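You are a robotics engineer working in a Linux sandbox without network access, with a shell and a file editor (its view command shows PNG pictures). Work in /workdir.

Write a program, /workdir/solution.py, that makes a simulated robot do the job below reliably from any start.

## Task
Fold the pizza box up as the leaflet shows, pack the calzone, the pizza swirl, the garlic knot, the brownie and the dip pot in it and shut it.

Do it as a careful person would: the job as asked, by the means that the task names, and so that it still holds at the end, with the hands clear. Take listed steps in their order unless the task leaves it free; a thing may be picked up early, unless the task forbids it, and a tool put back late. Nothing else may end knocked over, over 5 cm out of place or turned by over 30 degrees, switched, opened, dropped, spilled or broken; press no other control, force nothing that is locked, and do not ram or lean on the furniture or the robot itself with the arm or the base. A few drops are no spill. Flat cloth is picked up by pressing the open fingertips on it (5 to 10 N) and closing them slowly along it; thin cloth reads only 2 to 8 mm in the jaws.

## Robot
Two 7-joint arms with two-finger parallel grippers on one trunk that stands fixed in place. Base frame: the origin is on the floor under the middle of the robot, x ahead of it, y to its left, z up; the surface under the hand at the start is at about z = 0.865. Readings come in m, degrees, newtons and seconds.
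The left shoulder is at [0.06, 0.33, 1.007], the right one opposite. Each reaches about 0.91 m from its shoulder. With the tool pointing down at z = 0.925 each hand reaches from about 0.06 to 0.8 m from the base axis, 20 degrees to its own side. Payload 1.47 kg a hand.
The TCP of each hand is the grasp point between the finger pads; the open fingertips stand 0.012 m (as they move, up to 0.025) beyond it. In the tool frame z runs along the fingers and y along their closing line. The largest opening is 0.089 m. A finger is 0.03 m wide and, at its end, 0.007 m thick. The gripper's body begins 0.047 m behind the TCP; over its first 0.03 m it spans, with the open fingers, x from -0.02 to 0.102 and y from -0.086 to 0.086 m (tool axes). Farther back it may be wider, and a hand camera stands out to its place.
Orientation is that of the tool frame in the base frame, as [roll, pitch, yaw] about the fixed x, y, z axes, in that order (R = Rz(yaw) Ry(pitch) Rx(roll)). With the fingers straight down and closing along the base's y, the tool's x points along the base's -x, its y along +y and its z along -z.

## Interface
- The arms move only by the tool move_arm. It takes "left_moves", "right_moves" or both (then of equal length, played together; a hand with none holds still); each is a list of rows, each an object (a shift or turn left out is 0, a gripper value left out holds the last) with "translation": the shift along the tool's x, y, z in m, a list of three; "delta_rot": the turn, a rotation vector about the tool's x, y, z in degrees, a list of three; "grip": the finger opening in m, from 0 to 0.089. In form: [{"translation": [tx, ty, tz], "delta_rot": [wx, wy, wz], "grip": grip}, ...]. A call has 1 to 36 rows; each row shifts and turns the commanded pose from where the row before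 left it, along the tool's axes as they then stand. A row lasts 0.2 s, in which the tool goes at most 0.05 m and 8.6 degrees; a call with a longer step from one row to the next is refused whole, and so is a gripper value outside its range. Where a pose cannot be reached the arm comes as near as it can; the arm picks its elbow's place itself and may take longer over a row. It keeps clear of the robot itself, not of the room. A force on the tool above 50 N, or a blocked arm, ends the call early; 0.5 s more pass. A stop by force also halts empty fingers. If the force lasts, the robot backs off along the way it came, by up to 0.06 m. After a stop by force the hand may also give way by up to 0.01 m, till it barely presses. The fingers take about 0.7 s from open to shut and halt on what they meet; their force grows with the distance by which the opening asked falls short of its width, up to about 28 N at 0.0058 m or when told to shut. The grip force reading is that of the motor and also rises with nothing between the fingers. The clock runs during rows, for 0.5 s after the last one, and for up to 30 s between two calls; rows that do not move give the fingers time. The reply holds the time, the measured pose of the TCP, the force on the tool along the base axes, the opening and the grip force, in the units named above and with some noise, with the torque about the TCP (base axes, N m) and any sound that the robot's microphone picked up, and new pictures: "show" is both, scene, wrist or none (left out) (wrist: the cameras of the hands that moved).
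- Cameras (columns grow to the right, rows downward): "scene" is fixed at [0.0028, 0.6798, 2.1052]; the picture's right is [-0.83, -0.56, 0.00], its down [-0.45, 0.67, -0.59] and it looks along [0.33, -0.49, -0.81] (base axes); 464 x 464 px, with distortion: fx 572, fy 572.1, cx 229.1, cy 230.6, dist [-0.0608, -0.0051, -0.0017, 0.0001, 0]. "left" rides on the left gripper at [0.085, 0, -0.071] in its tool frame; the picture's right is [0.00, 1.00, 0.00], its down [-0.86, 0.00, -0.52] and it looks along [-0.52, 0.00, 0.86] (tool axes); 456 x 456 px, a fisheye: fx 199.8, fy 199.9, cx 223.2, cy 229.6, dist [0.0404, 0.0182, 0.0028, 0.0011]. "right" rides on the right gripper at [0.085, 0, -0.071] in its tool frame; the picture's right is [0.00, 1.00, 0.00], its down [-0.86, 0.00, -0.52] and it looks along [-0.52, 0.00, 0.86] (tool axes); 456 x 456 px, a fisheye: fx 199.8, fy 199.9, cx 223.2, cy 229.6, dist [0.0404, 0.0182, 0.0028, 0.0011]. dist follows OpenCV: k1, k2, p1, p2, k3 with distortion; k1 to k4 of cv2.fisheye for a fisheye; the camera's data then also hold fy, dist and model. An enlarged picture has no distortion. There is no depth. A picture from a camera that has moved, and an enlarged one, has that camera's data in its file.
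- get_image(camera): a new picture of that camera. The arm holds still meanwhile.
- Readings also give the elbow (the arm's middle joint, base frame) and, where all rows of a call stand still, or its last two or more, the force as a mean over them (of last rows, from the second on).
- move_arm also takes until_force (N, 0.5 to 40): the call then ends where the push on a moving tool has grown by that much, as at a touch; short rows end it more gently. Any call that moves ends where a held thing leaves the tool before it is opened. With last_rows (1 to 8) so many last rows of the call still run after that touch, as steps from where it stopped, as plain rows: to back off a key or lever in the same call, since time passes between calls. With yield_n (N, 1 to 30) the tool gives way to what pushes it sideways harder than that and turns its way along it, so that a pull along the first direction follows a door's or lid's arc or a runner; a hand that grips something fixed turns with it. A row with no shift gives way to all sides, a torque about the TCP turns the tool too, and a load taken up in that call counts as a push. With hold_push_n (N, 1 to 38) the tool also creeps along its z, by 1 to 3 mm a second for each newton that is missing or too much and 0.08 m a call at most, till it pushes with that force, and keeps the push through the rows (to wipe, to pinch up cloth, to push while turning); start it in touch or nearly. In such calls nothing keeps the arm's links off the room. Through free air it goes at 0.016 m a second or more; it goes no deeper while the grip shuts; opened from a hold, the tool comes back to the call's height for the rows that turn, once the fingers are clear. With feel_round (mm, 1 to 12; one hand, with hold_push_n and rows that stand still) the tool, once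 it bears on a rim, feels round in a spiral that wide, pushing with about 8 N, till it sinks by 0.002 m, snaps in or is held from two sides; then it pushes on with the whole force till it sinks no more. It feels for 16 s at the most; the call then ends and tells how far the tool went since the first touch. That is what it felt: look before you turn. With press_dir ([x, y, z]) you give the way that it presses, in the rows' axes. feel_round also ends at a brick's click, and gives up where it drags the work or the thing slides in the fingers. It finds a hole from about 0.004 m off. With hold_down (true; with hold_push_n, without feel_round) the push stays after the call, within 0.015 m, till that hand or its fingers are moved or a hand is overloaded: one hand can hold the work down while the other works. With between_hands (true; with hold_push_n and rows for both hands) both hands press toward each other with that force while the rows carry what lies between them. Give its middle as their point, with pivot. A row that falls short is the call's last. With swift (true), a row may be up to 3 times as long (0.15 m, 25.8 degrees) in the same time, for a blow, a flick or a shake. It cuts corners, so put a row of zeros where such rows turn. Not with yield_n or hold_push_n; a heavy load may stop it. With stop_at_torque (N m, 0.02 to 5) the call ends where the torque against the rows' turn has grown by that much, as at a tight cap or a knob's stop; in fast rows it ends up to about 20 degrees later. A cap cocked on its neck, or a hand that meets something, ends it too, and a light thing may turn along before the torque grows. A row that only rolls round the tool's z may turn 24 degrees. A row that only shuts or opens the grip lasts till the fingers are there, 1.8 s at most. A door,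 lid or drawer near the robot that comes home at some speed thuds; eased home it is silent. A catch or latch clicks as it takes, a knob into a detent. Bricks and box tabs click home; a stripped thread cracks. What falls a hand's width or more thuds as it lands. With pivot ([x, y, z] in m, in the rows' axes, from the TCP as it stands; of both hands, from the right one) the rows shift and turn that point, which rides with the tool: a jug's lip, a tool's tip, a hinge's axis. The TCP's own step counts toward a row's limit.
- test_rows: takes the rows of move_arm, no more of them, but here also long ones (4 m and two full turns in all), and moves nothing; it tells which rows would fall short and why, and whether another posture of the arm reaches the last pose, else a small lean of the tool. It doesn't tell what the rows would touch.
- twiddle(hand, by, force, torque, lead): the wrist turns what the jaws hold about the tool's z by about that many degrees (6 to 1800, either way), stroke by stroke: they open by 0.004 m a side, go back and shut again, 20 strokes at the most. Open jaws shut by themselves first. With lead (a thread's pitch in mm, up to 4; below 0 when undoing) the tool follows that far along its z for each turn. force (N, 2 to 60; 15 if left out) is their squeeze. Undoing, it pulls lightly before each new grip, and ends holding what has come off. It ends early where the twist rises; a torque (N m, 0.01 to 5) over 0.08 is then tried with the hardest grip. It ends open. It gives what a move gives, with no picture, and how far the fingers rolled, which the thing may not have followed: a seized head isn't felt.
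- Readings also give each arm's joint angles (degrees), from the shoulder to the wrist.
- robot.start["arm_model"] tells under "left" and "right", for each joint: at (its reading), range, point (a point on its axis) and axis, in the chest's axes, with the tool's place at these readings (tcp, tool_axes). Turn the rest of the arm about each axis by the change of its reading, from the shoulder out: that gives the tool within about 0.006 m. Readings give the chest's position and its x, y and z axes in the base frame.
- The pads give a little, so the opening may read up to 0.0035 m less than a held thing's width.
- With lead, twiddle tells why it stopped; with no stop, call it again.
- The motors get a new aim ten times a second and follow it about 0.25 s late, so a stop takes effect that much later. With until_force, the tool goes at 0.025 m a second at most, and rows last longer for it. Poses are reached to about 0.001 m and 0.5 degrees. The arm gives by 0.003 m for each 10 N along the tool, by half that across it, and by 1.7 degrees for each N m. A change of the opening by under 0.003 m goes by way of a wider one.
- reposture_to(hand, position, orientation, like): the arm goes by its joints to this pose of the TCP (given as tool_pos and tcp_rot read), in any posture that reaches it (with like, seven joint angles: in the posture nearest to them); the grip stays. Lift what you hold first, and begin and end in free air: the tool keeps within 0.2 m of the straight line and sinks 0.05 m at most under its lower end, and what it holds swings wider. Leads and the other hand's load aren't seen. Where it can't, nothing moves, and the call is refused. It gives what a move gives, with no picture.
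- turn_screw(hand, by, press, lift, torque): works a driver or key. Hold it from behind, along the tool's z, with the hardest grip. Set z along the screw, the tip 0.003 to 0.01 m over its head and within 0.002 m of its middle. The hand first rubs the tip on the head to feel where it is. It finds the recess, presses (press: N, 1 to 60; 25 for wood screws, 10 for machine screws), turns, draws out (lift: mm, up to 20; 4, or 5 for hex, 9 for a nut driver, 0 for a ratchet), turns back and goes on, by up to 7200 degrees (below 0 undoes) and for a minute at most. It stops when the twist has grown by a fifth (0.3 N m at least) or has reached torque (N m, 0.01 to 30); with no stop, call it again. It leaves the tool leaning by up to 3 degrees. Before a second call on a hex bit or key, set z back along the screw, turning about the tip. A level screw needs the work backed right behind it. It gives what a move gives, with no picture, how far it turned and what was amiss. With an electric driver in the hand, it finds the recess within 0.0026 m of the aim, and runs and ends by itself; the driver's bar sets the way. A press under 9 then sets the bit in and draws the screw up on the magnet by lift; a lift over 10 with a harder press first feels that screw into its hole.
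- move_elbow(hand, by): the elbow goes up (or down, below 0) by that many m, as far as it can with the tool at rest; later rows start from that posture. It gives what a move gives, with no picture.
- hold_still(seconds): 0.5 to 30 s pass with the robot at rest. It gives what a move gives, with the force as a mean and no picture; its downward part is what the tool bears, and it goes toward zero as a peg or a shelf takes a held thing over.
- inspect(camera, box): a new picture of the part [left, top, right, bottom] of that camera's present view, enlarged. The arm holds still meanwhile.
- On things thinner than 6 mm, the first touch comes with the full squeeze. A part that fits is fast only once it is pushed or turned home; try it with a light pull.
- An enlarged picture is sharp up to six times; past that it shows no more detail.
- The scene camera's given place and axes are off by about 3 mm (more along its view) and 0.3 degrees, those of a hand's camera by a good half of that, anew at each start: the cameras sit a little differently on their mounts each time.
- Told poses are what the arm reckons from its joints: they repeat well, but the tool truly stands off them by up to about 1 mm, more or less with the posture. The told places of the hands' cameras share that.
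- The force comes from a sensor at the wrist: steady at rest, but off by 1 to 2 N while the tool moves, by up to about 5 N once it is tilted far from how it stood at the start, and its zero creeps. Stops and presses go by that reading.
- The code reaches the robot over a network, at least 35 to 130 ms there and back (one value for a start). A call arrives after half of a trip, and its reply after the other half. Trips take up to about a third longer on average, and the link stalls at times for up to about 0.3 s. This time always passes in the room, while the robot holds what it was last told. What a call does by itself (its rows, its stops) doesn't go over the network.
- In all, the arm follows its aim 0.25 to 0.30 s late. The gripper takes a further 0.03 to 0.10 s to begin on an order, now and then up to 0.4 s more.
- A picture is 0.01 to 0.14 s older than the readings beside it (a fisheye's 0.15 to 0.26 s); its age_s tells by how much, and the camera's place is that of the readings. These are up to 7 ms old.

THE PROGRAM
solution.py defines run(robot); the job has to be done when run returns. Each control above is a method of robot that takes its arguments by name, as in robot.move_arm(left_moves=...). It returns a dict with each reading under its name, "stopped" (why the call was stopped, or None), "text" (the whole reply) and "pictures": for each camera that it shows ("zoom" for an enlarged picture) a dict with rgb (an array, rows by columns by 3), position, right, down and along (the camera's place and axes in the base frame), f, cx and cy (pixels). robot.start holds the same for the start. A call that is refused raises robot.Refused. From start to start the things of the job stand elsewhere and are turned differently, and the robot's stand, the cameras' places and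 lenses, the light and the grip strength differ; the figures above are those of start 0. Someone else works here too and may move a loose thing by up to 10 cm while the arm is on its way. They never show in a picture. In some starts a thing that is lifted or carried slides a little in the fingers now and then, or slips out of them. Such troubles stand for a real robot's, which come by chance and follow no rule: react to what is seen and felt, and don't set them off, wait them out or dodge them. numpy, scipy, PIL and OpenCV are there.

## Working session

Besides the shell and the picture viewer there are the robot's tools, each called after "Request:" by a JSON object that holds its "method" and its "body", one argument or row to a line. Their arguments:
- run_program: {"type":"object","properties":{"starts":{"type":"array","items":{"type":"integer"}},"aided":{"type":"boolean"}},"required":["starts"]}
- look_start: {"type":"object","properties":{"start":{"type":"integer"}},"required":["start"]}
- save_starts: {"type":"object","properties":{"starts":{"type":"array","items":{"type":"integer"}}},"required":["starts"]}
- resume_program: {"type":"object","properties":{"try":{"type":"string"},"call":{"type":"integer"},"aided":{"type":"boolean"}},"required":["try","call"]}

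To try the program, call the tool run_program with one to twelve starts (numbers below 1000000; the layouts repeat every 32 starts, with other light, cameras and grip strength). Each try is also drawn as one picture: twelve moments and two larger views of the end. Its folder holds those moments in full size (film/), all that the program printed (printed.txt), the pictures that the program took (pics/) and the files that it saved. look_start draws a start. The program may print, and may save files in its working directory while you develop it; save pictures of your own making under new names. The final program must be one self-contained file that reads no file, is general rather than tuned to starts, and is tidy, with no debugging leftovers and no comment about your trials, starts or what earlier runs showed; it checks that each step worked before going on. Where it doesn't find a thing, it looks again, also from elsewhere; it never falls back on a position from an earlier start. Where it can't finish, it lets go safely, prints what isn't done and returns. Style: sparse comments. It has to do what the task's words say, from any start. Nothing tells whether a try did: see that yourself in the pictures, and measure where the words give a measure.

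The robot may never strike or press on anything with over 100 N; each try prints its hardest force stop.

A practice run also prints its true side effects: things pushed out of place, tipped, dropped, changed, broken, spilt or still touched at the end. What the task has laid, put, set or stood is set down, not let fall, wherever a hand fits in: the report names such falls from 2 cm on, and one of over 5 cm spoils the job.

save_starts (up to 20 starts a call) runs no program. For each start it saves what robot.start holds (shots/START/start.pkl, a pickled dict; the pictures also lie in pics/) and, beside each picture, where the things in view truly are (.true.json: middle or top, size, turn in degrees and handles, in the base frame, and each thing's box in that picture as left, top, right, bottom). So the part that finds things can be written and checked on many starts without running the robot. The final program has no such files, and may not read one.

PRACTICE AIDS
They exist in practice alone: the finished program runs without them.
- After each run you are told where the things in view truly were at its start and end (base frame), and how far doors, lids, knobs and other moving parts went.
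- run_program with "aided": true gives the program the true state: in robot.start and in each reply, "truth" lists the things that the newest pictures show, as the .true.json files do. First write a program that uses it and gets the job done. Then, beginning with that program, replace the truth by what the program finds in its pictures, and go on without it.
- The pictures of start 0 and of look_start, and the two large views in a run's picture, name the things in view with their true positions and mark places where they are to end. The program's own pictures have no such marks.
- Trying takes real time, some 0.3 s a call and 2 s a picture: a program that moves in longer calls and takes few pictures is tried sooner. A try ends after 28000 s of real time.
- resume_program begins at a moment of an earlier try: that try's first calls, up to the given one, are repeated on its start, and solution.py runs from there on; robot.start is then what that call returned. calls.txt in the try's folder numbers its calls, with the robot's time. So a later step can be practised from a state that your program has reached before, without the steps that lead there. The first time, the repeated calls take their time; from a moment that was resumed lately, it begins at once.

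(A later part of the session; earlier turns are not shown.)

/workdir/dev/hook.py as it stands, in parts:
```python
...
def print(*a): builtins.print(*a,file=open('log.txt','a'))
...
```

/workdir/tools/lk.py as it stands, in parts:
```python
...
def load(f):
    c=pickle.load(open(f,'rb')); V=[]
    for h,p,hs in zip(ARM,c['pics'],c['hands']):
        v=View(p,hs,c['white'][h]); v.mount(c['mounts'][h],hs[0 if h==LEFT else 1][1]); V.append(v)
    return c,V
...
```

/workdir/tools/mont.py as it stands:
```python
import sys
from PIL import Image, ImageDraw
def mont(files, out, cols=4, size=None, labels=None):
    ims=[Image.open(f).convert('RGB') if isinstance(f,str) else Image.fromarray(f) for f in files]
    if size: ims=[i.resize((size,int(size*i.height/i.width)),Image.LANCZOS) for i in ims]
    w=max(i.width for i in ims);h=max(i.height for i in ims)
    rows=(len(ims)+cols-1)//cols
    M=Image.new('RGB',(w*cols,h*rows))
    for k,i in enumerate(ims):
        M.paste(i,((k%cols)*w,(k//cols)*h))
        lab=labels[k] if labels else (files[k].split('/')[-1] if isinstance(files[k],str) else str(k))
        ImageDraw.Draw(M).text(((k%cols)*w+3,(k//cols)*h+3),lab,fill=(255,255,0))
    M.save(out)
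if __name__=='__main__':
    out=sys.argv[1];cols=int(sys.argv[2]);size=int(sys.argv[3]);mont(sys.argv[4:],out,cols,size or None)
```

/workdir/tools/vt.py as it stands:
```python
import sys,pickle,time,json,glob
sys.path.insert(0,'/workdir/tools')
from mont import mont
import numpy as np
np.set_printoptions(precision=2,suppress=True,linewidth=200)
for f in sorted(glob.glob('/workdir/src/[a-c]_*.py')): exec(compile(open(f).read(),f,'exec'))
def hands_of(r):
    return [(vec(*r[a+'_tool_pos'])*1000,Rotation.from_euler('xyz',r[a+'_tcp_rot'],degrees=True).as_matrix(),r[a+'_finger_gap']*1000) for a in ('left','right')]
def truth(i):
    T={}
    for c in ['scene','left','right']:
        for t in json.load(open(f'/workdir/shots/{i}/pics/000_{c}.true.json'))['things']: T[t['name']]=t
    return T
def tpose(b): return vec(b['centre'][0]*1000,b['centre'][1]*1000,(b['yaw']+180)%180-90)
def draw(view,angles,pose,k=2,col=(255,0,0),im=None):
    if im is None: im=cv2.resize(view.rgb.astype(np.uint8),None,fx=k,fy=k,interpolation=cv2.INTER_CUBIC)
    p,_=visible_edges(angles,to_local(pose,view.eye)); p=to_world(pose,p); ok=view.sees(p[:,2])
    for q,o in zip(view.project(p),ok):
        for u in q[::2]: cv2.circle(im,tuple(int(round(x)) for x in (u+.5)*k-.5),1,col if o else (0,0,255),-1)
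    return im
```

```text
truly, at the start (base frame, m): pizza box middle [0.527, -0.24, 0.866], turned -61.0 degrees; calzone middle [0.473, 0.202, 0.888], turned -1.0 degrees; pizza box inside top [0.529, -0.239, 0.868], turned -61.0 degrees; pizza swirl middle [0.502, 0.045, 0.886], turned -91.0 degrees; garlic knot middle [0.42, 0.054, 0.888], turned -91.0 degrees; brownie middle [0.427, 0.131, 0.887], turned -91.0 degrees; dip pot middle [0.509, 0.125, 0.888], turned -91.0 degrees; pizza box left front ear middle [0.371, -0.201, 0.866], turned to -0.0 degrees (shut 90.0, open 0.0); pizza box left side middle [0.473, -0.144, 0.866], turned to 0.0 degrees (shut 90.0, open 0.0); pizza box front wall middle [0.426, -0.297, 0.866], turned to -0.0 degrees (shut 90.0, open 0.0); pizza box wall top middle [0.403, -0.31, 0.866], turned to -0.0 degrees (shut 90.0, open 0.0); pizza box inner wall middle [0.379, -0.324, 0.866], turned to 0.0 degrees (shut 90.0, open 0.0); serving board middle [0.467, 0.128, 0.871], turned -95.0 degrees; pizza box left back ear middle [0.574, -0.087, 0.866], turned to 0.0 degrees (shut 90.0, open 0.0); pizza box right front ear middle [0.479, -0.394, 0.866], turned to -0.0 degrees (shut 90.0, open 0.0); pizza box back wall middle [0.628, -0.183, 0.866], turned to -0.0 degrees (shut 90.0, open 0.0)
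truly, at the end (base frame, m): pizza box left lid wing middle [0.447, -0.099, 0.894], turned to 94.1 degrees (shut 90.0, open 0.0); pizza box right lid wing middle [0.444, -0.261, 0.894], turned to 94.8 degrees (shut 90.0, open 0.0); pizza box left side middle [0.443, -0.094, 0.891], turned to 89.9 degrees (shut 90.0, open 0.0); pizza box right side middle [0.44, -0.267, 0.891], turned to 89.9 degrees (shut 90.0, open 0.0); pizza box lid middle [0.448, -0.18, 0.913], turned to 93.7 degrees (shut 90.0, open 0.0); pizza box wall top middle [0.353, -0.178, 0.915], turned to 83.5 degrees (shut 90.0, open 0.0); pizza box back wall middle [0.534, -0.182, 0.891], turned to 87.5 degrees (shut 90.0, open 0.0); pizza box inner wall middle [0.356, -0.179, 0.892], turned to 95.6 degrees (shut 90.0, open 0.0); pizza box front wall middle [0.349, -0.178, 0.891], turned to 89.4 degrees (shut 90.0, open 0.0); serving board middle [0.467, 0.128, 0.871], turned -95.0 degrees; slice of bread middle [0.695, 0.19, 0.893], turned -80.0 degrees
truly, parts that move: pizza box left front ear turns from 90 (shut) to 0 (open) degrees: -0 at the start, -68.7 to 155.5 on the way, 89.6 at the end; pizza box left side turns from 90 (shut) to 0 (open) degrees: 0 at the start, 0 to 157.8 on the way, 89.9 at the end; pizza box front wall turns from 90 (shut) to 0 (open) degrees: -0 at the start, -0 to 90.5 on the way, 89.4 at the end; pizza box wall top turns from 90 (shut) to 0 (open) degrees: -0 at the start, -0 to 92 on the way, 83.5 at the end; pizza box inner wall turns from 90 (shut) to 0 (open) degrees: 0 at the start, 0 to 109.6 on the way, 95.6 at the end; pizza box left back ear turns from 90 (shut) to 0 (open) degrees: 0 at the start, -68.6 to 153.3 on the way, 89.4 at the end; pizza box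 right front ear turns from 90 (shut) to 0 (open) degrees: -0 at the start, -65.9 to 155.4 on the way, 89.6 at the end; pizza box back wall turns from 90 (shut) to 0 (open) degrees: -0 at the start, -0.3 to 90.5 on the way, 87.5 at the end
The box is folded, packed and shut.

start 143: the program ran to its end; ended at 575 s after 264 calls; force stops 0; side effects: none; picture: runs/069_start143/film.png
truly, at the start (base frame, m): pizza box middle [0.443, -0.168, 0.866], turned -102.0 degrees; calzone middle [0.436, 0.175, 0.888], turned -4.0 degrees; pizza box inside top [0.444, -0.169, 0.868], turned -102.0 degrees; pizza swirl middle [0.457, 0.017, 0.886], turned -94.0 degrees; garlic knot middle [0.376, 0.03, 0.888], turned -94.0 degrees; brownie middle [0.386, 0.108, 0.887], turned -94.0 degrees; dip pot middle [0.468, 0.097, 0.888], turned -94.0 degrees; serving board middle [0.426, 0.102, 0.871], turned -98.0 degrees; pizza box front wall middle [0.329, -0.145, 0.866], turned to -0.0 degrees (shut 90.0, open 0.0); pizza box wall top middle [0.303, -0.139, 0.866], turned to -0.0 degrees (shut 90.0, open 0.0); pizza box right front ear middle [0.305, -0.252, 0.866], turned to -0.0 degrees (shut 90.0, open 0.0); pizza box inner wall middle [0.276, -0.133, 0.866], turned to -0.0 degrees (shut 90.0, open 0.0); pizza box right side middle [0.42, -0.277, 0.866], turned to 0.0 degrees (shut 90.0, open 0.0); pizza box left front ear middle [0.35, -0.036, 0.866], turned to -0.0 degrees (shut 90.0, open 0.0); pizza box left side middle [0.465, -0.06, 0.866], turned to 0.0 degrees (shut 90.0, open 0.0); pizza box back wall middle [0.556, -0.192, 0.866], turned to -0.0 degrees (shut 90.0, open 0.0)
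truly, at the end (base frame, m): pizza box left lid wing middle [0.436, -0.096, 0.894], turned to 94.3 degrees (shut 90.0, open 0.0); pizza box right lid wing middle [0.433, -0.257, 0.894], turned to 95.4 degrees (shut 90.0, open 0.0); pizza box left side middle [0.432, -0.091, 0.891], turned to 90.7 degrees (shut 90.0, open 0.0); pizza box right side middle [0.428, -0.263, 0.891], turned to 90.4 degrees (shut 90.0, open 0.0); pizza box lid middle [0.437, -0.177, 0.913], turned to 93.5 degrees (shut 90.0, open 0.0); pizza box wall top middle [0.341, -0.175, 0.915], turned to 84.2 degrees (shut 90.0, open 0.0); pizza box back wall middle [0.523, -0.179, 0.891], turned to 87.5 degrees (shut 90.0, open 0.0); pizza box lid flap middle [0.35, -0.175, 0.892], turned to 86.1 degrees (shut 90.0, open 0.0); pizza box inner wall middle [0.345, -0.175, 0.892], turned to 94.9 degrees (shut 90.0, open 0.0); pizza box front wall middle [0.338, -0.175, 0.891], turned to 89.4 degrees (shut 90.0, open 0.0); serving board middle [0.426, 0.102, 0.871], turned -98.0 degrees; slice of bread middle [0.645, 0.14, 0.893], turned -80.0 degrees; wooden board middle [0.735, 0.12, 0.876], turned -2.0 degrees; bread roll middle [0.795, 0.11, 0.91]
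truly, parts that move: pizza box front wall turns from 90 (shut) to 0 (open) degrees: -0 at the start, -0 to 90.5 on the way, 89.4 at the end; pizza box wall top turns from 90 (shut) to 0 (open) degrees: -0 at the start, -0 to 92.4 on the way, 84.2 at the end; pizza box right front ear turns from 90 (shut) to 0 (open) degrees: -0 at the start, -69.2 to 157 on the way, 89.6 at the end; pizza box inner wall turns from 90 (shut) to 0 (open) degrees: -0 at the start, -0 to 109.9 on the way, 94.9 at the end; pizza box right side turns from 90 (shut) to 0 (open) degrees: 0 at the start, 0 to 157.9 on the way, 90.4 at the end; pizza box left front ear turns from 90 (shut) to 0 (open) degrees: -0 at the start, -68.7 to 158.5 on the way, 89.6 at the end; pizza box left side turns from 90 (shut) to 0 (open) degrees: 0 at the start, 0 to 157.8 on the way, 90.7 at the end; pizza box back wall turns from 90 (shut) to 0 (open) degrees: -0 at the start, -0.2 to 90.5 on the way, 87.5 at the end
The box is folded, packed and shut.

start 144: the program ran to its end; ended at 1013 s after 426 calls; force stops 0; side effects: garlic knot was let fall 3 cm into its place; picture: runs/069_start144/film.png
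truly, at the start (base frame, m): pizza box middle [0.509, -0.239, 0.866], turned -114.0 degrees; calzone middle [0.442, 0.139, 0.888], turned -8.0 degrees; pizza box inside top [0.511, -0.24, 0.868], turned -114.0 degrees; pizza swirl middle [0.45, -0.02, 0.886], turned -98.0 degrees; garlic knot middle [0.37, -0.001, 0.888], turned -98.0 degrees; brownie middle [0.387, 0.076, 0.887], turned -98.0 degrees; dip pot middle [0.467, 0.058, 0.888], turned -98.0 degrees; pizza box inner wall middle [0.354, -0.17, 0.866], turned to 0.0 degrees (shut 90.0, open 0.0); pizza box wall top middle [0.379, -0.181, 0.866], turned to -0.0 degrees (shut 90.0, open 0.0); pizza box front wall middle [0.404, -0.192, 0.866], turned to -0.0 degrees (shut 90.0, open 0.0); pizza box right front ear middle [0.357, -0.292, 0.866], turned to -0.0 degrees (shut 90.0, open 0.0); serving board middle [0.426, 0.067, 0.871], turned -102.0 degrees; pizza box left front ear middle [0.447, -0.09, 0.866], turned to -0.0 degrees (shut 90.0, open 0.0); pizza box right side middle [0.464, -0.34, 0.866], turned to 0.0 degrees (shut 90.0, open 0.0); pizza box left side middle [0.555, -0.138, 0.866], turned to 0.0 degrees (shut 90.0, open 0.0); slice of bread middle [0.645, 0.14, 0.893], turned -80.0 degrees
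truly, at the end (base frame, m): pizza box middle [0.579, -0.195, 0.866], turned -23.0 degrees; calzone middle [0.438, -0.185, 0.876], turned -88.0 degrees; pizza box inside top [0.579, -0.193, 0.868], turned -23.0 degrees; pizza swirl middle [0.45, -0.018, 0.886], turned -100.0 degrees; garlic knot middle [0.534, -0.133, 0.887], turned -124.0 degrees; brownie middle [0.569, -0.15, 0.878], turned -113.0 degrees; dip pot middle [0.518, -0.033, 0.886], turned -77.0 degrees; pizza box left lid wing middle [0.587, 0.029, 0.942], turned to 93.1 degrees (shut 90.0, open 0.0); pizza box wall top middle [0.544, -0.276, 0.915], turned to 84.5 degrees (shut 90.0, open 0.0); pizza box lid flap middle [0.697, 0.078, 0.979], turned to 49.8 degrees (shut 90.0, open 0.0); pizza box lid middle [0.664, 0.001, 0.924], turned to -1.5 degrees (shut 90.0, open 0.0); pizza box right lid wing middle [0.735, -0.035, 0.942], turned to 95.7 degrees (shut 90.0, open 0.0); pizza box inner wall middle [0.545, -0.273, 0.892], turned to 94.6 degrees (shut 90.0, open 0.0); pizza box front wall middle [0.542, -0.279, 0.891], turned to 89.4 degrees (shut 90.0, open 0.0); pizza box left back ear middle [0.56, -0.089, 0.89], turned to 87.4 degrees (shut 90.0, open 0.0); pizza box right back ear middle [0.668, -0.138, 0.891], turned to 89.8 degrees (shut 90.0, open 0.0)
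truly, parts that move: pizza box inner wall turns from 90 (shut) to 0 (open) degrees: 0 at the start, 0 to 109.6 on the way, 94.6 at the end; pizza box wall top turns from 90 (shut) to 0 (open) degrees: -0 at the start, -0 to 93.4 on the way, 84.5 at the end; pizza box front wall turns from 90 (shut) to 0 (open) degrees: -0 at the start, -0 to 90.5 on the way, 89.4 at the end; pizza box right front ear turns from 90 (shut) to 0 (open) degrees: -0 at the start, -69.4 to 155.3 on the way, 89.6 at the end; pizza box left front ear turns from 90 (shut) to 0 (open) degrees: -0 at the start, -63.2 to 153.7 on the way, 89.6 at the end; pizza box right side turns from 90 (shut) to 0 (open) degrees: 0 at the start, 0 to 158 on the way, 89.9 at the end; pizza box left side turns from 90 (shut) to 0 (open) degrees: 0 at the start, 0 to 156.2 on the way, 91.6 at the end; pizza box left back ear turns from 90 (shut) to 0 (open) degrees: 0 at the start, -63.2 to 152 on the way, 87.4 at the end
the box is not where it was
the box is not to be seen
the pizza swirl is not to be seen
the box is not to be seen
the box is not to be seen
the box is not to be seen
the box is not to be seen
the box is not to be seen
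the box is not to be seen
the box is not to be seen
the box is not to be seen
the box is not to be seen
the box is not to be seen
the box is not where it was
the box is not to be seen
the box is not to be seen
the box is not to be seen
the box is not where it was
the box is not to be seen
the box is not to be seen
the box is not to be seen
the box is not to be seen
Not done: pack the food, shut the lid

start 145: the program ran to its end; ended at 995 s after 567 calls; force stops 0; side effects: none; picture: runs/069_start145/film.png
truly, at the start (base frame, m): pizza box middle [0.473, -0.182, 0.866], turned -78.0 degrees; calzone middle [0.496, 0.226, 0.888], turned -5.0 degrees; pizza box inside top [0.475, -0.182, 0.868], turned -78.0 degrees; pizza swirl middle [0.515, 0.068, 0.886], turned -95.0 degrees; garlic knot middle [0.434, 0.082, 0.888], turned -95.0 degrees; brownie middle [0.445, 0.159, 0.887], turned -95.0 degrees; dip pot middle [0.527, 0.147, 0.888], turned -95.0 degrees; serving board middle [0.485, 0.153, 0.871], turned -99.0 degrees; pizza box front wall middle [0.36, -0.207, 0.866], turned to -0.0 degrees (shut 90.0, open 0.0); pizza box wall top middle [0.333, -0.213, 0.866], turned to -0.0 degrees (shut 90.0, open 0.0); pizza box left front ear middle [0.335, -0.099, 0.866], turned to -0.0 degrees (shut 90.0, open 0.0); pizza box inner wall middle [0.307, -0.218, 0.866], turned to -0.0 degrees (shut 90.0, open 0.0); pizza box left side middle [0.45, -0.074, 0.866], turned to 0.0 degrees (shut 90.0, open 0.0); pizza box right front ear middle [0.382, -0.315, 0.866], turned to -0.0 degrees (shut 90.0, open 0.0); pizza box right side middle [0.497, -0.29, 0.866], turned to 0.0 degrees (shut 90.0, open 0.0); slice of bread middle [0.695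, 0.24, 0.893], turned -80.0 degrees
truly, at the end (base frame, m): pizza box middle [0.436, -0.152, 0.866], turned -89.0 degrees; calzone middle [0.439, -0.151, 0.879], turned 90.0 degrees; pizza box inside top [0.437, -0.152, 0.868], turned -89.0 degrees; pizza swirl middle [0.49, -0.187, 0.877], turned -95.0 degrees; garlic knot middle [0.393, -0.188, 0.879], turned -95.0 degrees; brownie middle [0.391, -0.116, 0.878], turned -179.0 degrees; dip pot middle [0.493, -0.005, 0.886], turned -27.0 degrees; pizza box wall top middle [0.347, -0.154, 0.915], turned to 84.9 degrees (shut 90.0, open 0.0); pizza box inner wall middle [0.351, -0.153, 0.891], turned to 94.2 degrees (shut 90.0, open 0.0); pizza box front wall middle [0.344, -0.154, 0.891], turned to 89.4 degrees (shut 90.0, open 0.0); pizza box left side middle [0.434, -0.066, 0.891], turned to 90.5 degrees (shut 90.0, open 0.0); pizza box right side middle [0.437, -0.239, 0.891], turned to 90.8 degrees (shut 90.0, open 0.0); pizza box left back ear middle [0.524, -0.092, 0.89], turned to 88.9 degrees (shut 90.0, open 0.0); pizza box right back ear middle [0.525, -0.21, 0.89], turned to 88.8 degrees (shut 90.0, open 0.0); pizza box back wall middle [0.548, -0.151, 0.878], turned to 28.9 degrees (shut 90.0, open 0.0); pizza box left lid wing middle [0.639, -0.069, 0.948], turned to 94.4 degrees (shut 90.0, open 0.0)
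truly, parts that move: pizza box front wall turns from 90 (shut) to 0 (open) degrees: -0 at the start, -0 to 90.5 on the way, 89.4 at the end; pizza box wall top turns from 90 (shut) to 0 (open) degrees: -0 at the start, -0 to 92.5 on the way, 84.9 at the end; pizza box left front ear turns from 90 (shut) to 0 (open) degrees: -0 at the start, -69.8 to 157.4 on the way, 89.6 at the end; pizza box inner wall turns from 90 (shut) to 0 (open) degrees: -0 at the start, -0 to 109 on the way, 94.2 at the end; pizza box left side turns from 90 (shut) to 0 (open) degrees: 0 at the start, 0 to 158.1 on the way, 90.5 at the end; pizza box right front ear turns from 90 (shut) to 0 (open) degrees: -0 at the start, -68.6 to 157.5 on the way, 89.6 at the end; pizza box right side turns from 90 (shut) to 0 (open) degrees: 0 at the start, 0 to 157.7 on the way, 90.8 at the end; pizza box right back ear turns from 90 (shut) to 0 (open) degrees: 0 at the start, -68.6 to 154.1 on the way, 88.8 at the end
the dip pot is not to be seen
the dip pot is not to be seen
Not in the box yet: calzone, dip pot
the dip pot is not to be seen
the dip pot is not to be seen
the dip pot is not to be seen
Not in the box yet: dip pot
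the dip pot is not to be seen
the dip pot is not to be seen
the dip pot is not to be seen
Not in the box yet: dip pot
the dip pot is not to be seen
the dip pot is not to be seen
the dip pot is not to be seen
Not in the box yet: dip pot
the dip pot is not to be seen
the dip pot is not to be seen
the dip pot is not to be seen
Not in the box yet: dip pot
Not done: pack the food, shut the lid

start 146: the program ran to its end; ended at 630 s after 273 calls; force stops 0; side effects: none; picture: runs/069_start146/film.png
truly, at the start (base frame, m): pizza box middle [0.428, -0.23, 0.866], turned -85.0 degrees; calzone middle [0.391, 0.132, 0.888], turned -153.0 degrees; pizza box inside top [0.43, -0.23, 0.868], turned -85.0 degrees; pizza swirl middle [0.293, 0.257, 0.886], turned 117.0 degrees; garlic knot middle [0.369, 0.287, 0.888], turned 117.0 degrees; brownie middle [0.4, 0.216, 0.887], turned 117.0 degrees; dip pot middle [0.324, 0.184, 0.888], turned 117.0 degrees; serving board middle [0.363, 0.2, 0.871], turned 113.0 degrees; pizza box left side middle [0.418, -0.12, 0.866], turned to 0.0 degrees (shut 90.0, open 0.0); pizza box left front ear middle [0.301, -0.131, 0.866], turned to -0.0 degrees (shut 90.0, open 0.0); pizza box front wall middle [0.313, -0.24, 0.866], turned to -0.0 degrees (shut 90.0, open 0.0); pizza box left back ear middle [0.533, -0.11, 0.866], turned to 0.0 degrees (shut 90.0, open 0.0); pizza box wall top middle [0.285, -0.243, 0.866], turned to -0.0 degrees (shut 90.0, open 0.0); pizza box inner wall middle [0.258, -0.245, 0.866], turned to -0.0 degrees (shut 90.0, open 0.0); pizza box back wall middle [0.543, -0.22, 0.866], turned to -0.0 degrees (shut 90.0, open 0.0); slice of bread middle [0.595, 0.19, 0.893], turned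 -80.0 degrees
truly, at the end (base frame, m): pizza box right lid wing middle [0.438, -0.261, 0.893], turned to 95.6 degrees (shut 90.0, open 0.0); pizza box left lid wing middle [0.438, -0.099, 0.893], turned to 91.8 degrees (shut 90.0, open 0.0); pizza box right side middle [0.434, -0.267, 0.891], turned to 90.7 degrees (shut 90.0, open 0.0); pizza box left side middle [0.433, -0.094, 0.891], turned to 90.7 degrees (shut 90.0, open 0.0); pizza box lid middle [0.441, -0.18, 0.912], turned to 94.3 degrees (shut 90.0, open 0.0); pizza box wall top middle [0.345, -0.181, 0.915], turned to 84.7 degrees (shut 90.0, open 0.0); pizza box back wall middle [0.526, -0.18, 0.891], turned to 87.5 degrees (shut 90.0, open 0.0); pizza box lid flap middle [0.353, -0.181, 0.889], turned to 85.4 degrees (shut 90.0, open 0.0); pizza box inner wall middle [0.349, -0.181, 0.891], turned to 94.4 degrees (shut 90.0, open 0.0); pizza box front wall middle [0.342, -0.181, 0.891], turned to 89.4 degrees (shut 90.0, open 0.0); slice of bread middle [0.595, 0.19, 0.893], turned -80.0 degrees; serving board middle [0.363, 0.2, 0.871], turned 113.0 degrees; wooden board middle [0.685, 0.17, 0.876], turned -2.0 degrees; bread roll middle [0.745, 0.16, 0.91]
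truly, parts that move: pizza box left side turns from 90 (shut) to 0 (open) degrees: 0 at the start, 0 to 157.7 on the way, 90.7 at the end; pizza box left front ear turns from 90 (shut) to 0 (open) degrees: -0 at the start, -68.4 to 157.7 on the way, 89.6 at the end; pizza box front wall turns from 90 (shut) to 0 (open) degrees: -0 at the start, -0 to 90.5 on the way, 89.4 at the end; pizza box left back ear turns from 90 (shut) to 0 (open) degrees: 0 at the start, -68.4 to 154.5 on the way, 89.5 at the end; pizza box wall top turns from 90 (shut) to 0 (open) degrees: -0 at the start, -0 to 92.4 on the way, 84.7 at the end; pizza box inner wall turns from 90 (shut) to 0 (open) degrees: -0 at the start, -0 to 109.2 on the way, 94.4 at the end; pizza box back wall turns from 90 (shut) to 0 (open) degrees: -0 at the start, -0.2 to 90.5 on the way, 87.5 at the end; pizza box right side turns from 90 (shut) to 0 (open) degrees: 0 at the start, 0 to 158.8 on the way, 90.7 at the end
The box is folded, packed and shut.

start 147: the program ran to its end; ended at 625 s after 270 calls; force stops 0; side effects: none; picture: runs/069_start147/film.png
truly, at the start (base frame, m): pizza box middle [0.476, -0.103, 0.866], turned -96.0 degrees; calzone middle [0.463, 0.236, 0.888], turned 2.0 degrees; pizza box inside top [0.478, -0.103, 0.868], turned -96.0 degrees; pizza swirl middle [0.498, 0.081, 0.886], turned -88.0 degrees; garlic knot middle [0.416, 0.086, 0.888], turned -88.0 degrees; brownie middle [0.419, 0.164, 0.887], turned -88.0 degrees; dip pot middle [0.501, 0.161, 0.888], turned -88.0 degrees; pizza box front wall middle [0.361, -0.09, 0.866], turned to -0.0 degrees (shut 90.0, open 0.0); pizza box wall top middle [0.334, -0.087, 0.866], turned to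 -0.0 degrees (shut 90.0, open 0.0); pizza box inner wall middle [0.307, -0.084, 0.866], turned to -0.0 degrees (shut 90.0, open 0.0); pizza box right front ear middle [0.347, -0.2, 0.866], turned to -0.0 degrees (shut 90.0, open 0.0); pizza box left front ear middle [0.371, 0.02, 0.866], turned to -0.0 degrees (shut 90.0, open 0.0); pizza box right side middle [0.464, -0.213, 0.866], turned to 0.0 degrees (shut 90.0, open 0.0); pizza box left side middle [0.488, 0.007, 0.866], turned to 0.0 degrees (shut 90.0, open 0.0); serving board middle [0.459, 0.163, 0.871], turned -92.0 degrees; pizza box back wall middle [0.591, -0.115, 0.866], turned to -0.0 degrees (shut 90.0, open 0.0)
truly, at the end (base frame, m): pizza box right lid wing middle [0.446, -0.23, 0.893], turned to 94.5 degrees (shut 90.0, open 0.0); pizza box left lid wing middle [0.452, -0.069, 0.893], turned to 94.8 degrees (shut 90.0, open 0.0); pizza box left side middle [0.447, -0.064, 0.891], turned to 90.6 degrees (shut 90.0, open 0.0); pizza box right side middle [0.441, -0.236, 0.891], turned to 90.5 degrees (shut 90.0, open 0.0); pizza box lid middle [0.451, -0.15, 0.912], turned to 94.2 degrees (shut 90.0, open 0.0); pizza box wall top middle [0.356, -0.147, 0.915], turned to 83.1 degrees (shut 90.0, open 0.0); pizza box back wall middle [0.537, -0.153, 0.891], turned to 87.5 degrees (shut 90.0, open 0.0); pizza box inner wall middle [0.36, -0.147, 0.892], turned to 96.0 degrees (shut 90.0, open 0.0); pizza box front wall middle [0.353, -0.146, 0.891], turned to 89.4 degrees (shut 90.0, open 0.0); serving board middle [0.459, 0.163, 0.871], turned -92.0 degrees; slice of bread middle [0.695, 0.24, 0.893], turned -80.0 degrees
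truly, parts that move: pizza box front wall turns from 90 (shut) to 0 (open) degrees: -0 at the start, -0 to 90.5 on the way, 89.4 at the end; pizza box wall top turns from 90 (shut) to 0 (open) degrees: -0 at the start, -0 to 92.1 on the way, 83.1 at the end; pizza box inner wall turns from 90 (shut) to 0 (open) degrees: -0 at the start, -0 to 109.6 on the way, 96 at the end; pizza box right front ear turns from 90 (shut) to 0 (open) degrees: -0 at the start, -70.1 to 156.6 on the way, 89.6 at the end; pizza box left front ear turns from 90 (shut) to 0 (open) degrees: -0 at the start, -68.4 to 156.9 on the way, 89.6 at the end; pizza box right side turns from 90 (shut) to 0 (open) degrees: 0 at the start, 0 to 158.2 on the way, 90.5 at the end; pizza box left side turns from 90 (shut) to 0 (open) degrees: 0 at the start, 0 to 157.7 on the way, 90.6 at the end; pizza box back wall turns from 90 (shut) to 0 (open) degrees: -0 at the start, -0.2 to 90.5 on the way, 87.5 at the end
The box is folded, packed and shut.
```

```bash
cd /workdir; grep -n "left the tool\|touch" runs/069_start144/calls.txt | tail -20 | cut -c1-200; sed -n 1,3p runs/069_start144/calls.txt | cut -c1-300; ls runs/069_start144/pics | grep png | tr '\n' ' ' | cut -c1-2500; echo; cat tools/un.py
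```

```text
1 0.1 s get_image
2 0.2 s get_image
3 13.1 s move_arm
000_left.png 000_right.png 000_scene.png 001_left.png 002_right.png 007_left.png 008_right.png 023_left.png 024_right.png 034_left.png 035_right.png 050_left.png 051_right.png 067_left.png 068_right.png 083_left.png 084_right.png 092_left.png 093_right.png 098_left.png 099_right.png 113_left.png 114_right.png 128_left.png 129_right.png 142_left.png 143_right.png 159_left.png 160_right.png 164_left.png 167_left.png 169_left.png 177_left.png 186_left.png 187_left.png 189_left.png 192_left.png 195_left.png 203_left.png 205_left.png 218_left.png 227_left.png 228_right.png 230_left.png 231_right.png 238_right.png 241_left.png 243_left.png 245_left.png 248_left.png 256_left.png 257_right.png 259_left.png 260_right.png 265_left.png 266_right.png 268_left.png 269_right.png 276_left.png 278_left.png 286_left.png 293_left.png 295_left.png 296_right.png 299_left.png 300_right.png 304_left.png 305_right.png 307_left.png 308_right.png 313_left.png 314_right.png 316_left.png 317_right.png 321_left.png 322_right.png 325_left.png 326_right.png 332_right.png 334_right.png 343_right.png 349_right.png 351_left.png 352_right.png 354_left.png 355_right.png 359_left.png 360_right.png 362_left.png 363_right.png 368_left.png 369_right.png 371_left.png 372_right.png 376_left.png 377_right.png 379_left.png 380_right.png 387_right.png 389_right.png 397_right.png 407_left.png 408_right.png 410_left.png 411_right.png 416_left.png 417_right.png 419_left.png 420_right.png 424_left.png 425_right.png 427_left.png 428_right.png 434_left.png 442_left.png 443_right.png 445_left.png 446_right.png 450_left.png 451_right.png 453_left.png 454_right.png 459_left.png 460_right.png 462_left.png 463_right.png 467_left.png 468_right.png 470_left.png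 471_right.png 

"rebuild the state of an unaided run from its pictures"
exec(open('/workdir/tools/vt.py').read())
import cv2,os
cv2.setNumThreads(1)
def pic(f):
    c=json.load(open(f[:-4]+'.json')); c['rgb']=cv2.imread(f)[...,::-1].copy(); return c
def tool_of(c):
    r,d,a=(vec(*c[k]) for k in ('right','down','along'))
    R=np.c_[unit(-.856*d-.517*a),r,unit(-.517*d+.856*a)]
    return vec(*c['position'])*1000-R@(85,0,-71),R
def pairs(d):
    F=sorted(glob.glob(d+'/pics/*.png')); n=lambda f:int(os.path.basename(f)[:3])
    return [(a,b) for a,b in zip(F,F[1:]) if a.endswith('left.png') and b.endswith('right.png') and n(b)==n(a)+1]
def views(pair,white,gap=0,mounts=None):
    P=[pic(f) for f in pair]; H=[(*tool_of(p),gap) for p in P]; V=[View(p,H,white[h]) for p,h in zip(P,ARM)]
    if mounts:
        for v,h,t in zip(V,ARM,H): v.mount(mounts[h],t[1])
    return V,H
def state(d):
    f=d+'/state.pkl'
    if os.path.exists(f): return pickle.load(open(f,'rb'))
    white={h:View(pic(f'{d}/pics/000_{a}.png')).white for h,a in ARM.items()}; P=pairs(d)
    V,H=views(P[0],white,89); frame=fit_pose(V[1:],{},vec(480,-180,0),200,45)[0]
    shots=[(h,v,t[1],fit_pose([v],{},frame)[0]) for h,v,t in zip(ARM,V,H)]
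    V,H=views(P[1],white); frame=fit_pose(V,{},frame,14,3.5)[0]
    shots+=[(h,v,t[1],fit_pose([v],{},frame)[0]) for h,v,t in zip(ARM,V,H)]
    frame,mounts=calibrate(shots); fe,re_,things=find_lane([s[1] for s in shots],frame)
    S=dict(frame=frame,white=white,mounts=mounts,front_edge=fe,right_edge=re_,things=things); pickle.dump(S,open(f,'wb')); return S
def rough(H):
    a,b=H[0][0],H[1][0]; yaw=np.degrees(np.arctan2(b[0]-a[0],a[1]-b[1])); m=(a+b)/2-rot(Z,yaw)@(20,0,0)
    return vec(m[0],m[1],yaw)
```

View /workdir/runs/069_start144/film.png

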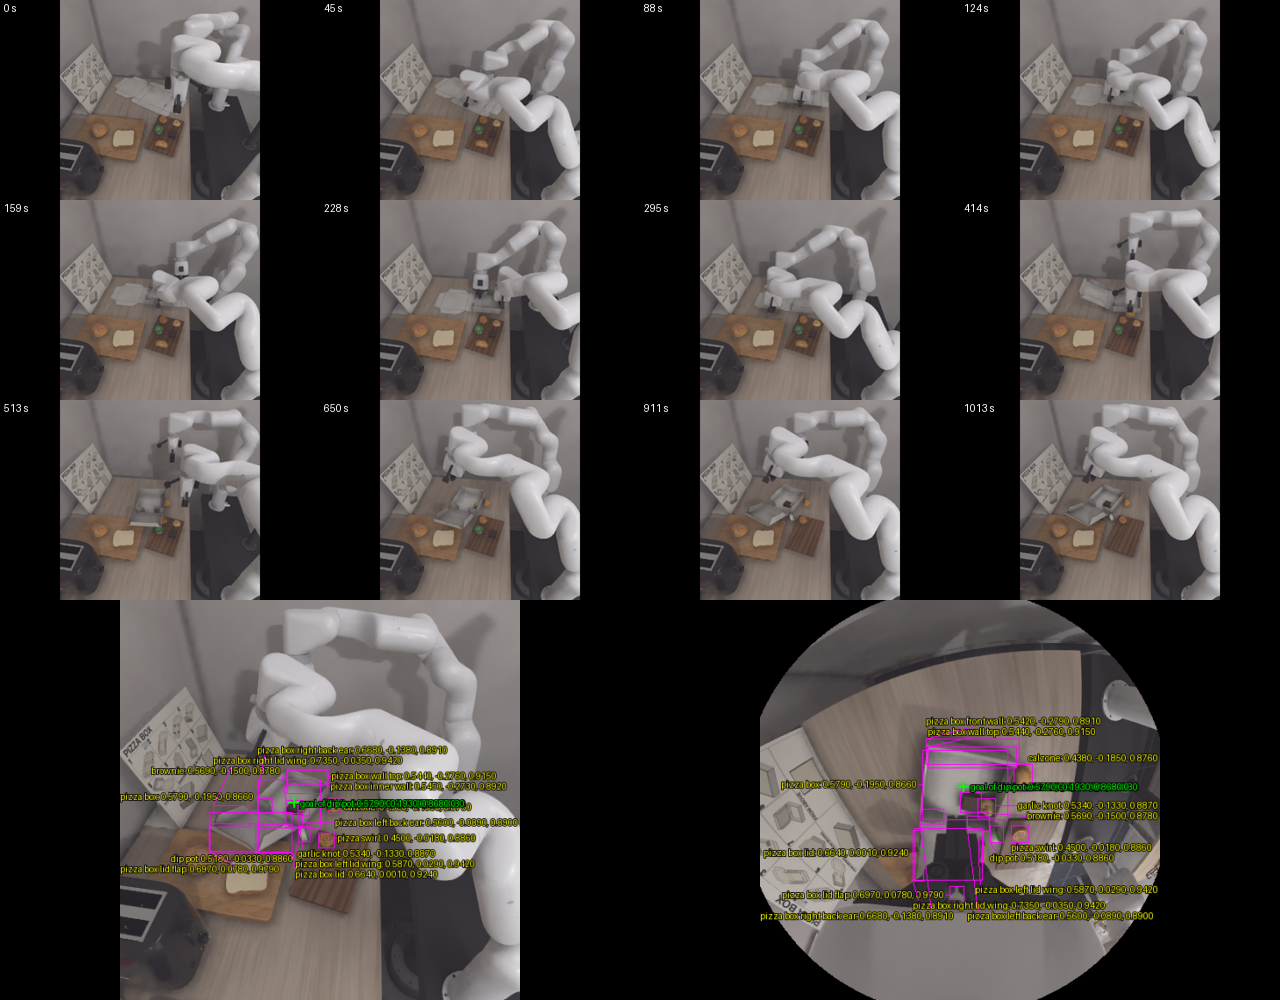

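```bash
cd /workdir; P=runs/069_start144/pics; python tools/mont.py /tmp/m.png 4 342 $P/159_left.png $P/160_right.png $P/164_left.png $P/167_left.png $P/169_left.png $P/177_left.png $P/186_left.png $P/187_left.png $P/189_left.png $P/192_left.png $P/195_left.png $P/203_left.png; sed -n 134,185p runs/069_start144/calls.txt | tr '\n' ';'; for n in 159 164 167 169 177 186 187 189; do python -c "
import json;c=json.load(open('$P/${n}_left.json'));print($n,c['position'],c['down'])"; done
```

```text
134 376.4 s move_arm;135 376.5 s get_image;136 378.3 s move_arm;137 378.4 s get_image;138 379.8 s move_arm;139 382.0 s move_arm;140 383.2 s move_arm;141 384.3 s hold_still;142 385.4 s hold_still;143 386.6 s move_arm;144 390.2 s move_arm;145 390.2 s get_image;146 391.5 s move_arm;147 393.3 s move_arm;148 394.4 s hold_still;149 395.5 s hold_still;150 398.7 s move_arm;151 401.5 s move_arm;152 404.7 s move_arm;153 404.8 s get_image;154 405.0 s get_image;155 408.3 s move_arm;156 408.4 s get_image;157 410.7 s move_arm;158 412.7 s move_arm;159 412.7 s get_image;160 414.4 s move_arm;161 414.4 s get_image;162 415.9 s move_arm;163 419.2 s move_arm;164 420.2 s move_arm;165 422.4 s move_arm;166 423.4 s move_arm;167 424.4 s move_arm;168 426.0 s move_arm;169 426.1 s get_image;170 427.9 s move_arm;171 428.0 s get_image;172 429.5 s move_arm;173 433.1 s move_arm;174 434.4 s move_arm;175 435.5 s hold_still;176 436.6 s hold_still;177 437.8 s move_arm;178 441.2 s move_arm;179 442.4 s move_arm;180 444.4 s move_arm;181 447.0 s move_arm;182 450.2 s move_arm;183 450.2 s get_image;184 452.8 s hold_still;185 453.9 s hold_still;159 [0.4592, 0.024, 1.1538] [-0.0094, -0.8155, 0.5787]
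164 [0.4237, 0.1068, 1.1365] [-0.8572, -0.011, 0.5149]
167 [0.4391, 0.1413, 1.0591] [-0.8495, 0.1104, 0.5159]
169 [0.5243, 0.1305, 1.0259] [-0.8495, 0.1098, 0.516]
177 [0.437, 0.0318, 1.0038] [0.0095, -0.8561, 0.5168]
186 [0.4492, -0.1881, 1.077] [-0.8579, -0.009, 0.5137]
187 [0.4493, -0.1879, 1.0769] [-0.8576, -0.0103, 0.5141]
189 [0.424, 0.1063, 1.1361] [-0.8573, -0.0107, 0.5147]
```

View /tmp/m.png

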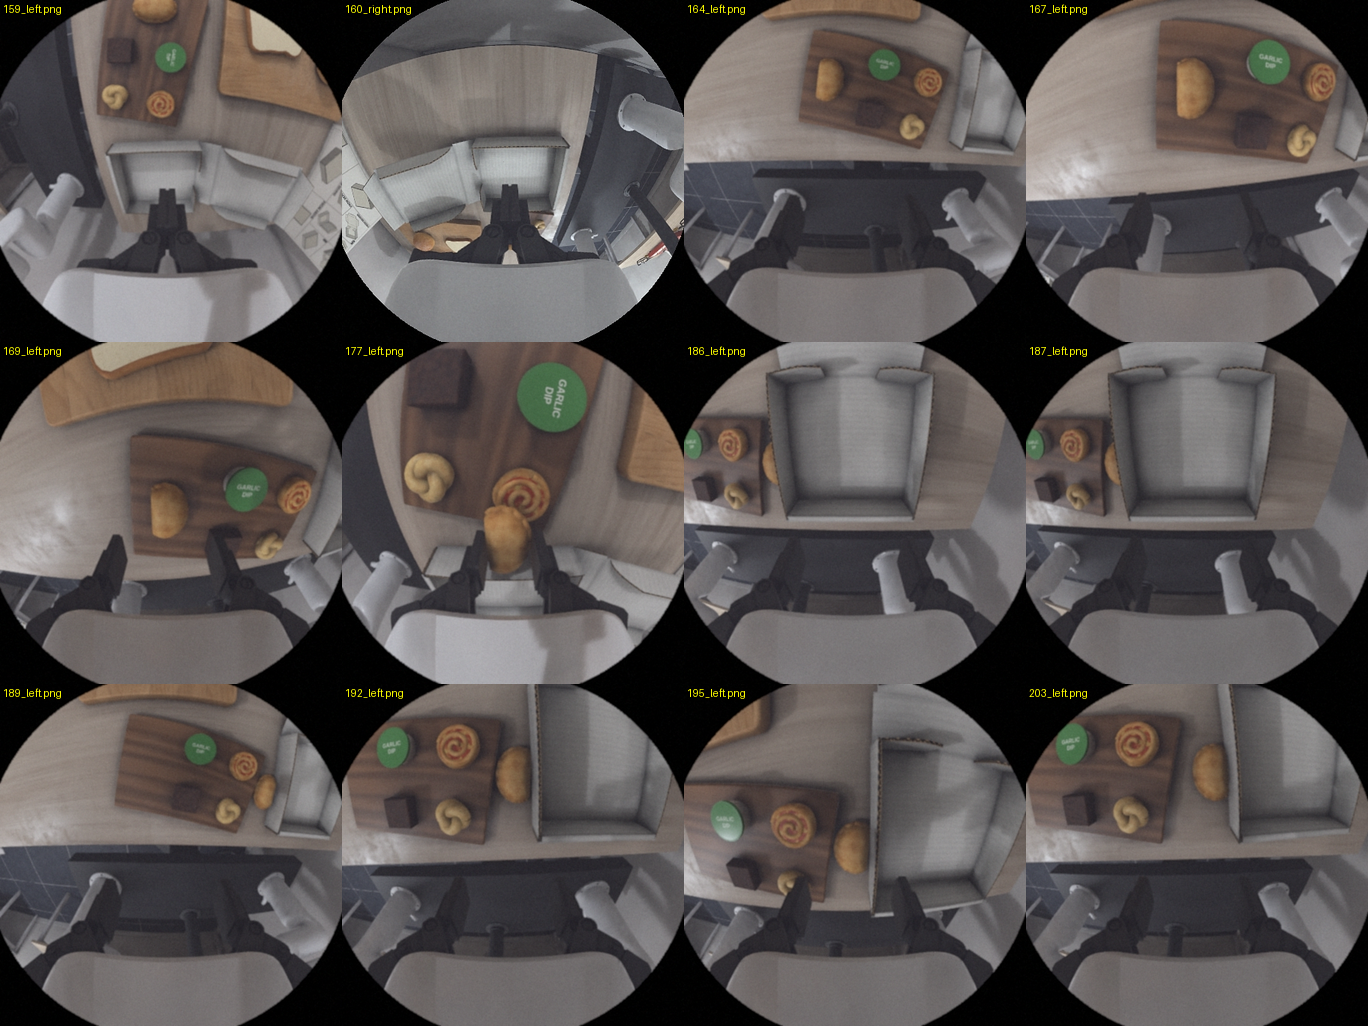

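```bash
cd /workdir; P=runs/069_start144/pics; python tools/mont.py /tmp/m.png 4 342 $P/205_left.png $P/218_left.png $P/227_left.png $P/228_right.png; sed -n 178,215p runs/069_start144/calls.txt | tr '\n' ';'; for n in 192 195 203 205 218 227; do python -c "
import json;c=json.load(open('$P/${n}_left.json'));print($n,c['position'],c['down'],c.get('time_s'))"; done; P=runs/069_start145/pics; ls $P | grep png | tr '\n' ' ' | cut -c400-1200
```

```text
178 441.2 s move_arm;179 442.4 s move_arm;180 444.4 s move_arm;181 447.0 s move_arm;182 450.2 s move_arm;183 450.2 s get_image;184 452.8 s hold_still;185 453.9 s hold_still;186 454.8 s move_arm;187 455.9 s hold_still;188 457.1 s hold_still;189 457.9 s move_arm;190 461.8 s move_arm;191 461.8 s get_image;192 461.9 s get_image;193 468.9 s move_arm;194 469.0 s get_image;195 469.1 s get_image;196 486.7 s move_arm;197 487.5 s move_arm;198 491.0 s move_arm;199 491.8 s move_arm;200 495.2 s move_arm;201 495.3 s get_image;202 499.3 s move_arm;203 501.3 s move_arm;204 501.4 s get_image;205 504.9 s move_arm;206 505.1 s get_image;207 509.6 s move_arm;208 509.6 s get_image;209 513.4 s move_arm;210 513.5 s get_image;211 515.4 s hold_still;212 516.5 s hold_still;213 518.0 s move_arm;214 519.1 s hold_still;215 520.2 s hold_still;192 [0.4115, -0.0724, 1.0594] [-0.8567, 0.043, 0.5141] None
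195 [0.4957, -0.0813, 1.0267] [-0.8559, 0.021, 0.5167] None
203 [0.4097, -0.0778, 1.0581] [-0.8561, 0.0245, 0.5162] None
205 [0.4951, -0.0873, 1.0256] [-0.8496, -0.1127, 0.5153] None
218 [0.4494, -0.1876, 1.0754] [-0.8574, -0.0097, 0.5146] None
227 [0.4506, 0.0186, 1.1531] [0.0161, -0.8186, 0.5743] None
t.png 166_left.png 168_left.png 170_left.png 172_left.png 178_left.png 180_left.png 187_left.png 189_left.png 195_left.png 197_left.png 206_right.png 208_right.png 217_right.png 224_right.png 225_right.png 230_left.png 232_left.png 241_left.png 247_left.png 248_left.png 252_left.png 254_left.png 263_left.png 269_left.png 270_left.png 273_left.png 276_left.png 289_left.png 290_left.png 293_left.png 295_left.png 298_left.png 300_left.png 302_left.png 311_left.png 312_right.png 315_left.png 318_left.png 320_left.png 322_left.png 330_left.png 331_left.png 333_left.png 337_left.png 339_left.png 353_left.png 354_left.png 356_left.png 359_left.png 361_left.png 370_left.png 376_left.png 377_left.png 381_left.png 383_left.png 385_left.png 387_left.png 390_left.png 398_left.png 399_right.png 402_left
```

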